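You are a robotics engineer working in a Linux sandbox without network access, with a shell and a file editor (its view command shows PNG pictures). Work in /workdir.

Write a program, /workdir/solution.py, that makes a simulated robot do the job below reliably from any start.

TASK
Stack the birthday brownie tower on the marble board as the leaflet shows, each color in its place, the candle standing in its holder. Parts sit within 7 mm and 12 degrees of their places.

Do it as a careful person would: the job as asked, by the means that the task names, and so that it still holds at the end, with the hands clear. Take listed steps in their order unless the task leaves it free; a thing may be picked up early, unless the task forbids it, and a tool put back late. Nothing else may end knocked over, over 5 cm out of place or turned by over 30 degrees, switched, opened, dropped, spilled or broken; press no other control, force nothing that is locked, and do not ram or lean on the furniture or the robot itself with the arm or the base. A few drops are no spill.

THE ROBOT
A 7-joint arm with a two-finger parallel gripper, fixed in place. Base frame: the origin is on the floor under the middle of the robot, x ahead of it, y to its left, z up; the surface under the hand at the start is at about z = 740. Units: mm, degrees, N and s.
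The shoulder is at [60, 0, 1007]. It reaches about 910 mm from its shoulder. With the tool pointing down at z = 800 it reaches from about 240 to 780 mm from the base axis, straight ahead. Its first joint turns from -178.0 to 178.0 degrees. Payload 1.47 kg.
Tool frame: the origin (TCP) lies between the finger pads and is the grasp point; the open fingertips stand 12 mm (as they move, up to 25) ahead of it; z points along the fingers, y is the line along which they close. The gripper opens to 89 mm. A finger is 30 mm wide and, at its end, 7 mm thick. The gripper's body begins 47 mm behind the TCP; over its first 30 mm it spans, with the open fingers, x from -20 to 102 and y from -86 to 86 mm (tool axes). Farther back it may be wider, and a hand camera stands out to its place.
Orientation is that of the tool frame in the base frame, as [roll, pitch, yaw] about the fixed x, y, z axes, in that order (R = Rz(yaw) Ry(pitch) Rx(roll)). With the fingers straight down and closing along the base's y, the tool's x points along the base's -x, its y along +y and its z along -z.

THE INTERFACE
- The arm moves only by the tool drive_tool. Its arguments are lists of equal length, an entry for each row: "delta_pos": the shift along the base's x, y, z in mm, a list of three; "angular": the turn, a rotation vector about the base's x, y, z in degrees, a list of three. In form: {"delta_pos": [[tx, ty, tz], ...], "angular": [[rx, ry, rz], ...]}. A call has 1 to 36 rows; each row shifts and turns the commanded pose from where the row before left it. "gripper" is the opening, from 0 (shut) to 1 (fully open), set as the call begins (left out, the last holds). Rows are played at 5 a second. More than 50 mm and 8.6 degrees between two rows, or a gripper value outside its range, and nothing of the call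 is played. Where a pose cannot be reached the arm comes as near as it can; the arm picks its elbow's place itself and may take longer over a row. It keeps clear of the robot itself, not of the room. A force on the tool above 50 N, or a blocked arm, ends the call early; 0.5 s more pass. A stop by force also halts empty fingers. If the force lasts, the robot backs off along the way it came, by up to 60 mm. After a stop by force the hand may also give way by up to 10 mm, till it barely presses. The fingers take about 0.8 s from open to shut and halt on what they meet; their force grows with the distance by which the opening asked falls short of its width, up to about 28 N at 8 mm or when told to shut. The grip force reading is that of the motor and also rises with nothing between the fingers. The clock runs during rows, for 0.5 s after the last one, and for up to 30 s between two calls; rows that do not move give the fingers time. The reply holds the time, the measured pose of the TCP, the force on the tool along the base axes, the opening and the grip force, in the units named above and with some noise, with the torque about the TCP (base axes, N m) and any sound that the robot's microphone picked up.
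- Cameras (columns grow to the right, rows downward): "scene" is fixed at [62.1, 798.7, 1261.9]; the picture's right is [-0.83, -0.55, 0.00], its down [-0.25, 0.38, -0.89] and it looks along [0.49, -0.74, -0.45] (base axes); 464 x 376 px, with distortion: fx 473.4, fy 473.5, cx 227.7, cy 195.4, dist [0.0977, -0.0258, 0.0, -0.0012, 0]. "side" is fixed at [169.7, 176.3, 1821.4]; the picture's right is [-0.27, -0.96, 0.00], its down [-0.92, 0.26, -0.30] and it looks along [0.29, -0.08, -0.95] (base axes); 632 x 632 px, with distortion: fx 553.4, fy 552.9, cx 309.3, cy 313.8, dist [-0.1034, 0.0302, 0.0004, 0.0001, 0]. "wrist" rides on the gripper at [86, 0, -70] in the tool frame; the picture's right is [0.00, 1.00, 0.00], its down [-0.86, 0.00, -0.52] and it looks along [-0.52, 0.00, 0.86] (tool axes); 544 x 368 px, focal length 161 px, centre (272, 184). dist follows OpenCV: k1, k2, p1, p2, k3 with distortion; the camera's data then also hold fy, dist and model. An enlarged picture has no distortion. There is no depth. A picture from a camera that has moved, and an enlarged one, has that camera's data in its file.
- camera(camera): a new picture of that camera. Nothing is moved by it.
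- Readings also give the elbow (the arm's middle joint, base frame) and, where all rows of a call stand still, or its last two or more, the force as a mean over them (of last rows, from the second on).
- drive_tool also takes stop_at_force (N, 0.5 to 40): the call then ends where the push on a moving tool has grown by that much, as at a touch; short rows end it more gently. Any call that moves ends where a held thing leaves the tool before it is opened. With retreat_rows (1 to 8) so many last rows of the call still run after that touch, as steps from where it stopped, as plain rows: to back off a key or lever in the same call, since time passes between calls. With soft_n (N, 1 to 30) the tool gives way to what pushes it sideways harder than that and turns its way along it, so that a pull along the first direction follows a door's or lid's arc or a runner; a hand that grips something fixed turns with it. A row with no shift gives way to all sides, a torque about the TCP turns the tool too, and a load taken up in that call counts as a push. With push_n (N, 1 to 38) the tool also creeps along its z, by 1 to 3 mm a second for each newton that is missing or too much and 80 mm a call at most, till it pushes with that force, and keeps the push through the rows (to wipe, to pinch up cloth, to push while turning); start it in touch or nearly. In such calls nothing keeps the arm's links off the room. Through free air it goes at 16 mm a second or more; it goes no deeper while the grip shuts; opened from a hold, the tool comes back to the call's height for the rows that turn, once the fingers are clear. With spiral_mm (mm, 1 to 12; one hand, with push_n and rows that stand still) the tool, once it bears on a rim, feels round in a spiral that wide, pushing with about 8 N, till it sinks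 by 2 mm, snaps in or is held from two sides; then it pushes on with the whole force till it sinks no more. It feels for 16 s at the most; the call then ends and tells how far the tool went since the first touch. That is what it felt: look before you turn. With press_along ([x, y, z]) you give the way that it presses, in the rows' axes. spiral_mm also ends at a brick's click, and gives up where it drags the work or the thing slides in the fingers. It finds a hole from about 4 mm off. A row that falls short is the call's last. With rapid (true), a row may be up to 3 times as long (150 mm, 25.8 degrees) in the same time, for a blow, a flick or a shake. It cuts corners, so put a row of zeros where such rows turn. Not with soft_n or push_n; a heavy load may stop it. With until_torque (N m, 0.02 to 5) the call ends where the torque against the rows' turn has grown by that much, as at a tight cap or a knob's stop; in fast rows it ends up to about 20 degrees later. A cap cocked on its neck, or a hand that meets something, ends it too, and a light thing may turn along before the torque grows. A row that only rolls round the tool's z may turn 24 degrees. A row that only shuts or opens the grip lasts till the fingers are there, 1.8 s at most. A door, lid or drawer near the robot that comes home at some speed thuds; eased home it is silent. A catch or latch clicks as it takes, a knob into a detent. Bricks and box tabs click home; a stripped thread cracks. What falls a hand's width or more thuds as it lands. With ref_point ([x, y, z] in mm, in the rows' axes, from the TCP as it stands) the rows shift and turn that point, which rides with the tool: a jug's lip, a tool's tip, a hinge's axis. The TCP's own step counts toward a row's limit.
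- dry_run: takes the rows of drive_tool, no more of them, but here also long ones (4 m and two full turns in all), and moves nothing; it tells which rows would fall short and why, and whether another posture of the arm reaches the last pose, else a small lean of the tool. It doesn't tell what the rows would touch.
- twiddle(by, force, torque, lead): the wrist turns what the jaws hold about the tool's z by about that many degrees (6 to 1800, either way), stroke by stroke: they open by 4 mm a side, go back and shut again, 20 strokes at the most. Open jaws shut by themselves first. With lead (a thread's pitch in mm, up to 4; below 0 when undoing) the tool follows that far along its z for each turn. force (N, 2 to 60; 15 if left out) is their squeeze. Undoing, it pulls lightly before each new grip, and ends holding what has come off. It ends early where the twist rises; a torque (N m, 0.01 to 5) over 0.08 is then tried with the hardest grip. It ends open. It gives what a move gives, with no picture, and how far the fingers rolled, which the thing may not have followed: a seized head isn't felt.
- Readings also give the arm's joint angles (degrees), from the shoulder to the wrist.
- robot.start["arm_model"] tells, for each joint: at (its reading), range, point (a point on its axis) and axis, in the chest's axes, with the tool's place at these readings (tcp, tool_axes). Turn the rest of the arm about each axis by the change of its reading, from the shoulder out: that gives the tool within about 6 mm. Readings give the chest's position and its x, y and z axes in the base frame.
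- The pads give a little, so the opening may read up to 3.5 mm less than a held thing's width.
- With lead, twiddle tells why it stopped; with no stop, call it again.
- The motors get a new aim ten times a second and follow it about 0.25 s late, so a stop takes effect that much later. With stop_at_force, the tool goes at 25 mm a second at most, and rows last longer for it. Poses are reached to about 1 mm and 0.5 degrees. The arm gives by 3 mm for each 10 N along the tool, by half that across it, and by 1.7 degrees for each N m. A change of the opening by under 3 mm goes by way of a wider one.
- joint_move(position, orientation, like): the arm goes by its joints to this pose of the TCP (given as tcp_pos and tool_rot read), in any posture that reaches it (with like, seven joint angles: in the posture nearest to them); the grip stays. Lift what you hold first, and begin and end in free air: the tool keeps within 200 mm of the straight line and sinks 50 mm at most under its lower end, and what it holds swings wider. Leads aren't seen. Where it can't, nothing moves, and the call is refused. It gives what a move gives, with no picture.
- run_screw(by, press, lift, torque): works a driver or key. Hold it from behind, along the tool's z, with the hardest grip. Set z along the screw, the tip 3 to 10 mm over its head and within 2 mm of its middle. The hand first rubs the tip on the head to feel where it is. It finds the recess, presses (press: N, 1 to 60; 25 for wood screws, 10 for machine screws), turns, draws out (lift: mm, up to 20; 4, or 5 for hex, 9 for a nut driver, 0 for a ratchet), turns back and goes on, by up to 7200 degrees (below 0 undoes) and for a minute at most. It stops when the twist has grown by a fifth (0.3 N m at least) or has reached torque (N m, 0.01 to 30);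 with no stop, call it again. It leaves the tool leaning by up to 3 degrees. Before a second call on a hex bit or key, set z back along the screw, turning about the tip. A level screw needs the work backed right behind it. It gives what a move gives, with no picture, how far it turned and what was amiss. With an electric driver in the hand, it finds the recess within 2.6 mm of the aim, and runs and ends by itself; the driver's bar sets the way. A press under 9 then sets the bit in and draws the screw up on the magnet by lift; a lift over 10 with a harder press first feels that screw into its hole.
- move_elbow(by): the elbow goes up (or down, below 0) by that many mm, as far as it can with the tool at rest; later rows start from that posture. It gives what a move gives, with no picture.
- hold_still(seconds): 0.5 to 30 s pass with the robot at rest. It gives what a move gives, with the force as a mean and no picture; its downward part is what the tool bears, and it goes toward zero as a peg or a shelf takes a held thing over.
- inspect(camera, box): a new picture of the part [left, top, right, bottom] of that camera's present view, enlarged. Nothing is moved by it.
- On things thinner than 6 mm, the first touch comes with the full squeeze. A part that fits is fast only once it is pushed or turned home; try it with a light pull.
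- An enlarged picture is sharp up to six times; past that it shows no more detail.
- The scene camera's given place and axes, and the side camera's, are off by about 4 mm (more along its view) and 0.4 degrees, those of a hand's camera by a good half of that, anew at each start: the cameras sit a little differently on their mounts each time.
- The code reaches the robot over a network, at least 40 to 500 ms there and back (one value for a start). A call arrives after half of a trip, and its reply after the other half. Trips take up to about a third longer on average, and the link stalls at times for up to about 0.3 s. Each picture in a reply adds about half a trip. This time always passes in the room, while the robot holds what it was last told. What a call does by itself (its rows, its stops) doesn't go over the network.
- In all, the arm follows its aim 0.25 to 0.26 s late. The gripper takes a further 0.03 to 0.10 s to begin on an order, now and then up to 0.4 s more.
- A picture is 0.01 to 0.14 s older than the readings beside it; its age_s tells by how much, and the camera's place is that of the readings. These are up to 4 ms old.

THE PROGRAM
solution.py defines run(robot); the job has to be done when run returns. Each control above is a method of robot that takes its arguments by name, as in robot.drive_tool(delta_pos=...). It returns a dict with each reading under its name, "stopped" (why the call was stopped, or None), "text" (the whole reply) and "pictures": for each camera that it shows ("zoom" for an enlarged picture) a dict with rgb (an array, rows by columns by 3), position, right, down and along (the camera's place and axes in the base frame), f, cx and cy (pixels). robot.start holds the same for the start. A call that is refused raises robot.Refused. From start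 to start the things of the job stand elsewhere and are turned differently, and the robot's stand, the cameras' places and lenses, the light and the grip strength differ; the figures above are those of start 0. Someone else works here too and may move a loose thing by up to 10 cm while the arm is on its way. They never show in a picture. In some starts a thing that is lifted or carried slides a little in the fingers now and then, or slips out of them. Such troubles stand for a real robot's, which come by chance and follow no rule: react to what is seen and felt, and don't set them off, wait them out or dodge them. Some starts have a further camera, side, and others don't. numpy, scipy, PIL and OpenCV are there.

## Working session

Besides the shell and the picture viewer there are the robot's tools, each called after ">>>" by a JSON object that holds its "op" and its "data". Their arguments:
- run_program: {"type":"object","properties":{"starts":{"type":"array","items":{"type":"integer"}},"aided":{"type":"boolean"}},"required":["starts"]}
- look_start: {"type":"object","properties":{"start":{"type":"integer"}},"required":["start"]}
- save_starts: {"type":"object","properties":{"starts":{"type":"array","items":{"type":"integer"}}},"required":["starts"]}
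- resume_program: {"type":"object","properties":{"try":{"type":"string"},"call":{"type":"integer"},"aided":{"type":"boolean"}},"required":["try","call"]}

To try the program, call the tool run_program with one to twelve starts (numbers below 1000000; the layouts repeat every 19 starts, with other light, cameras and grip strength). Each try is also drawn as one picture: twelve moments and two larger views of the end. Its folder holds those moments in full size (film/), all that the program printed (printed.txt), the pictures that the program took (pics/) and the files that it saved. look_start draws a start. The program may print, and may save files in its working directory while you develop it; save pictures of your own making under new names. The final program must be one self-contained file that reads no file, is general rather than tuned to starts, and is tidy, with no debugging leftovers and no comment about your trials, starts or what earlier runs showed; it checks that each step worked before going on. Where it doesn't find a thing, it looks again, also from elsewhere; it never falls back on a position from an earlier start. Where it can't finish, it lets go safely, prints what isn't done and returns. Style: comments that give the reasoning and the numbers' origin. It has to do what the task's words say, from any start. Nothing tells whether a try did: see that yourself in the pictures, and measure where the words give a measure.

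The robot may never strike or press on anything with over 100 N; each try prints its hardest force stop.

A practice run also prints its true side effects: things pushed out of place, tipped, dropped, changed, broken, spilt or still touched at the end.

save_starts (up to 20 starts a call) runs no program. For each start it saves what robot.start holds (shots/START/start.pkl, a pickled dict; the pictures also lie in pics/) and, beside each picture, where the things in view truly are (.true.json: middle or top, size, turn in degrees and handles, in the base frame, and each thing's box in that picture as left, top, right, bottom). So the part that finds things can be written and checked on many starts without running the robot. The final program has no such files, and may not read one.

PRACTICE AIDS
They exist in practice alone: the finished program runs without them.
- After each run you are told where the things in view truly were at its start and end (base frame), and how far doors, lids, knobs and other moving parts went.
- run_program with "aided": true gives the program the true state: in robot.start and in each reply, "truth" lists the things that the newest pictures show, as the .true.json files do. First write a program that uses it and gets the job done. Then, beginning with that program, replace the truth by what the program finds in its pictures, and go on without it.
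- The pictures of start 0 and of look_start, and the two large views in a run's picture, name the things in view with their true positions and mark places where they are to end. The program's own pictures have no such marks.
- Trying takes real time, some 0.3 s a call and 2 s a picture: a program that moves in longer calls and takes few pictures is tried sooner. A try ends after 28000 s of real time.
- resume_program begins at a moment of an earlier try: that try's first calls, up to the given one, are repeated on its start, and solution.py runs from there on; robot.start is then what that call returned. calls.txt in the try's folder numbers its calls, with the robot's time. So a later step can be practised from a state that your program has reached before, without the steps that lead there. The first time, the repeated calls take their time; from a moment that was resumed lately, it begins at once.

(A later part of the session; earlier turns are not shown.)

View /tmp/m1.png

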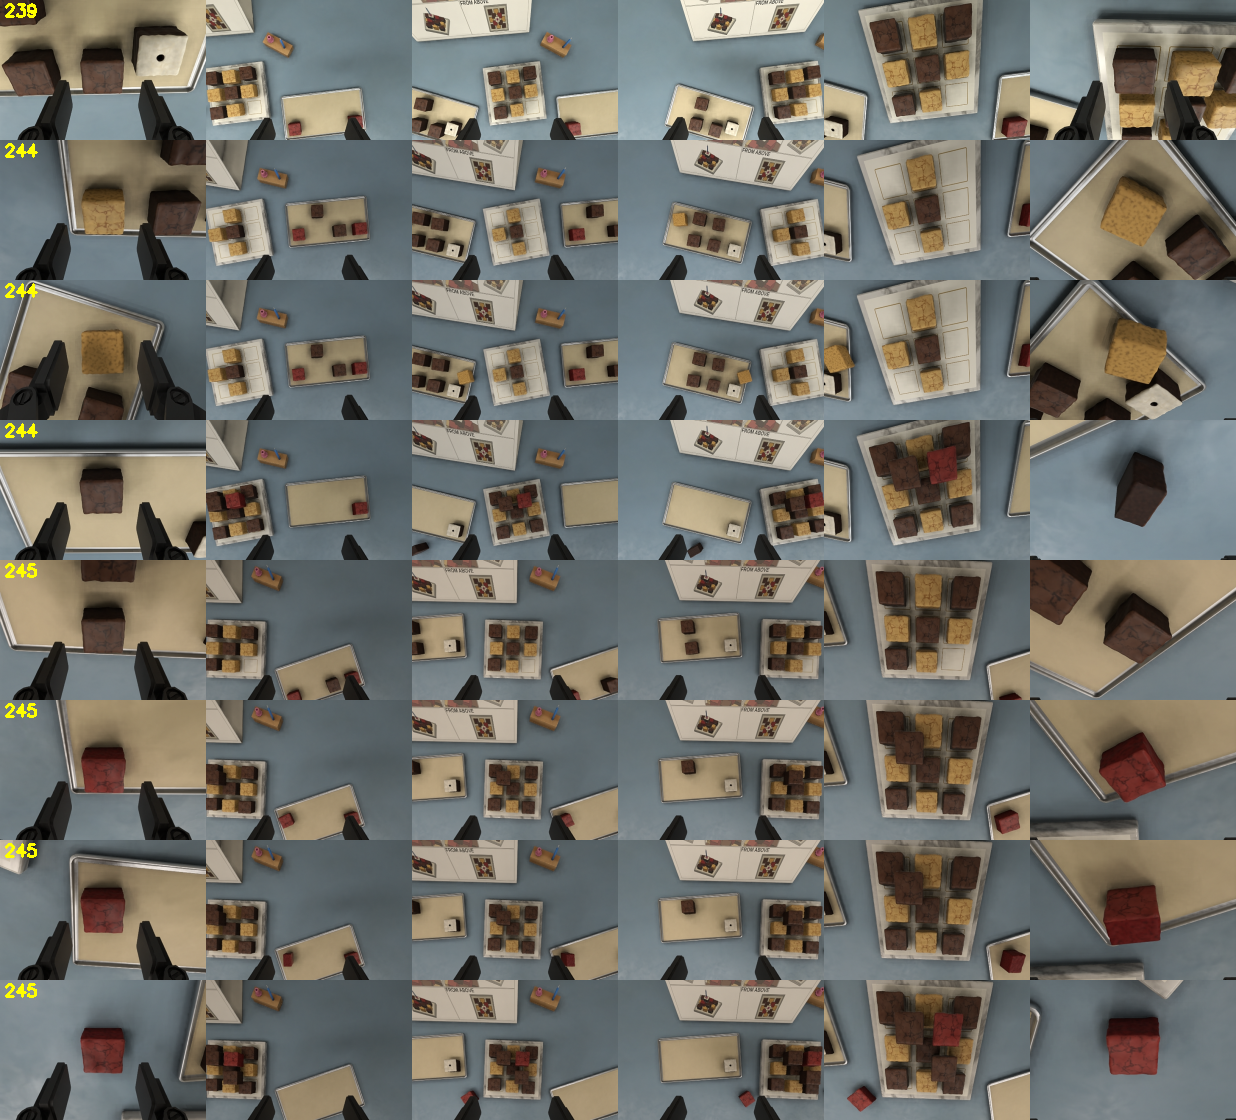

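View /tmp/m.png

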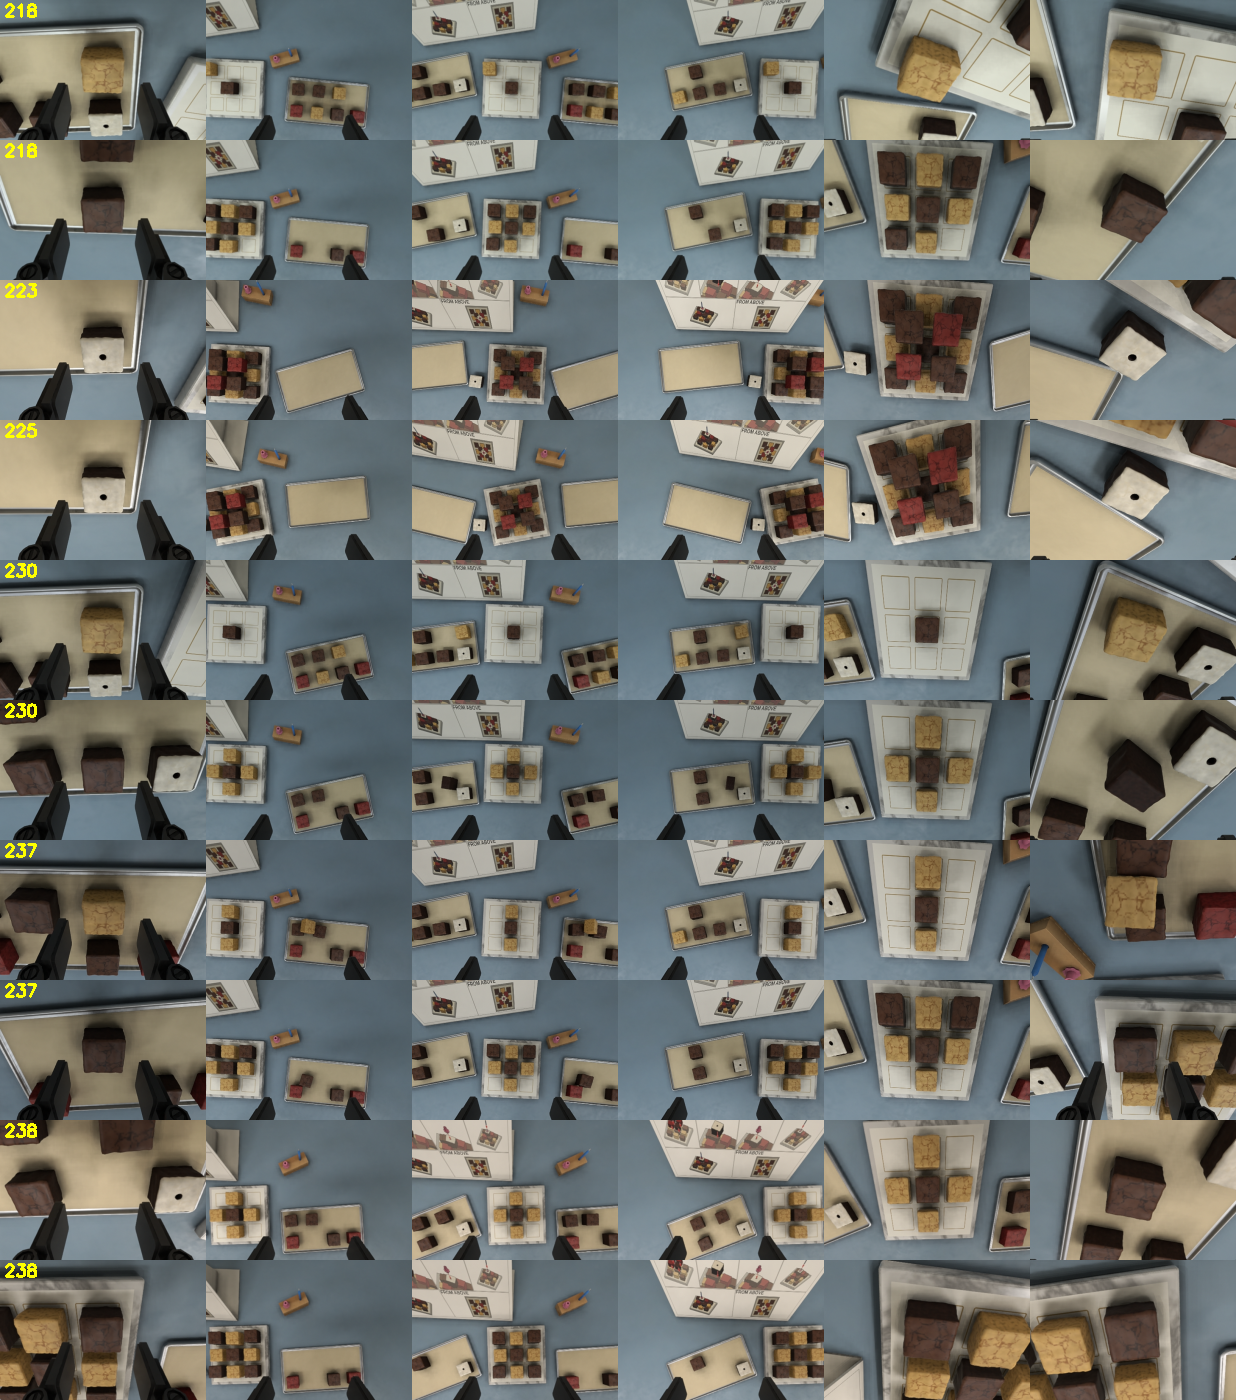

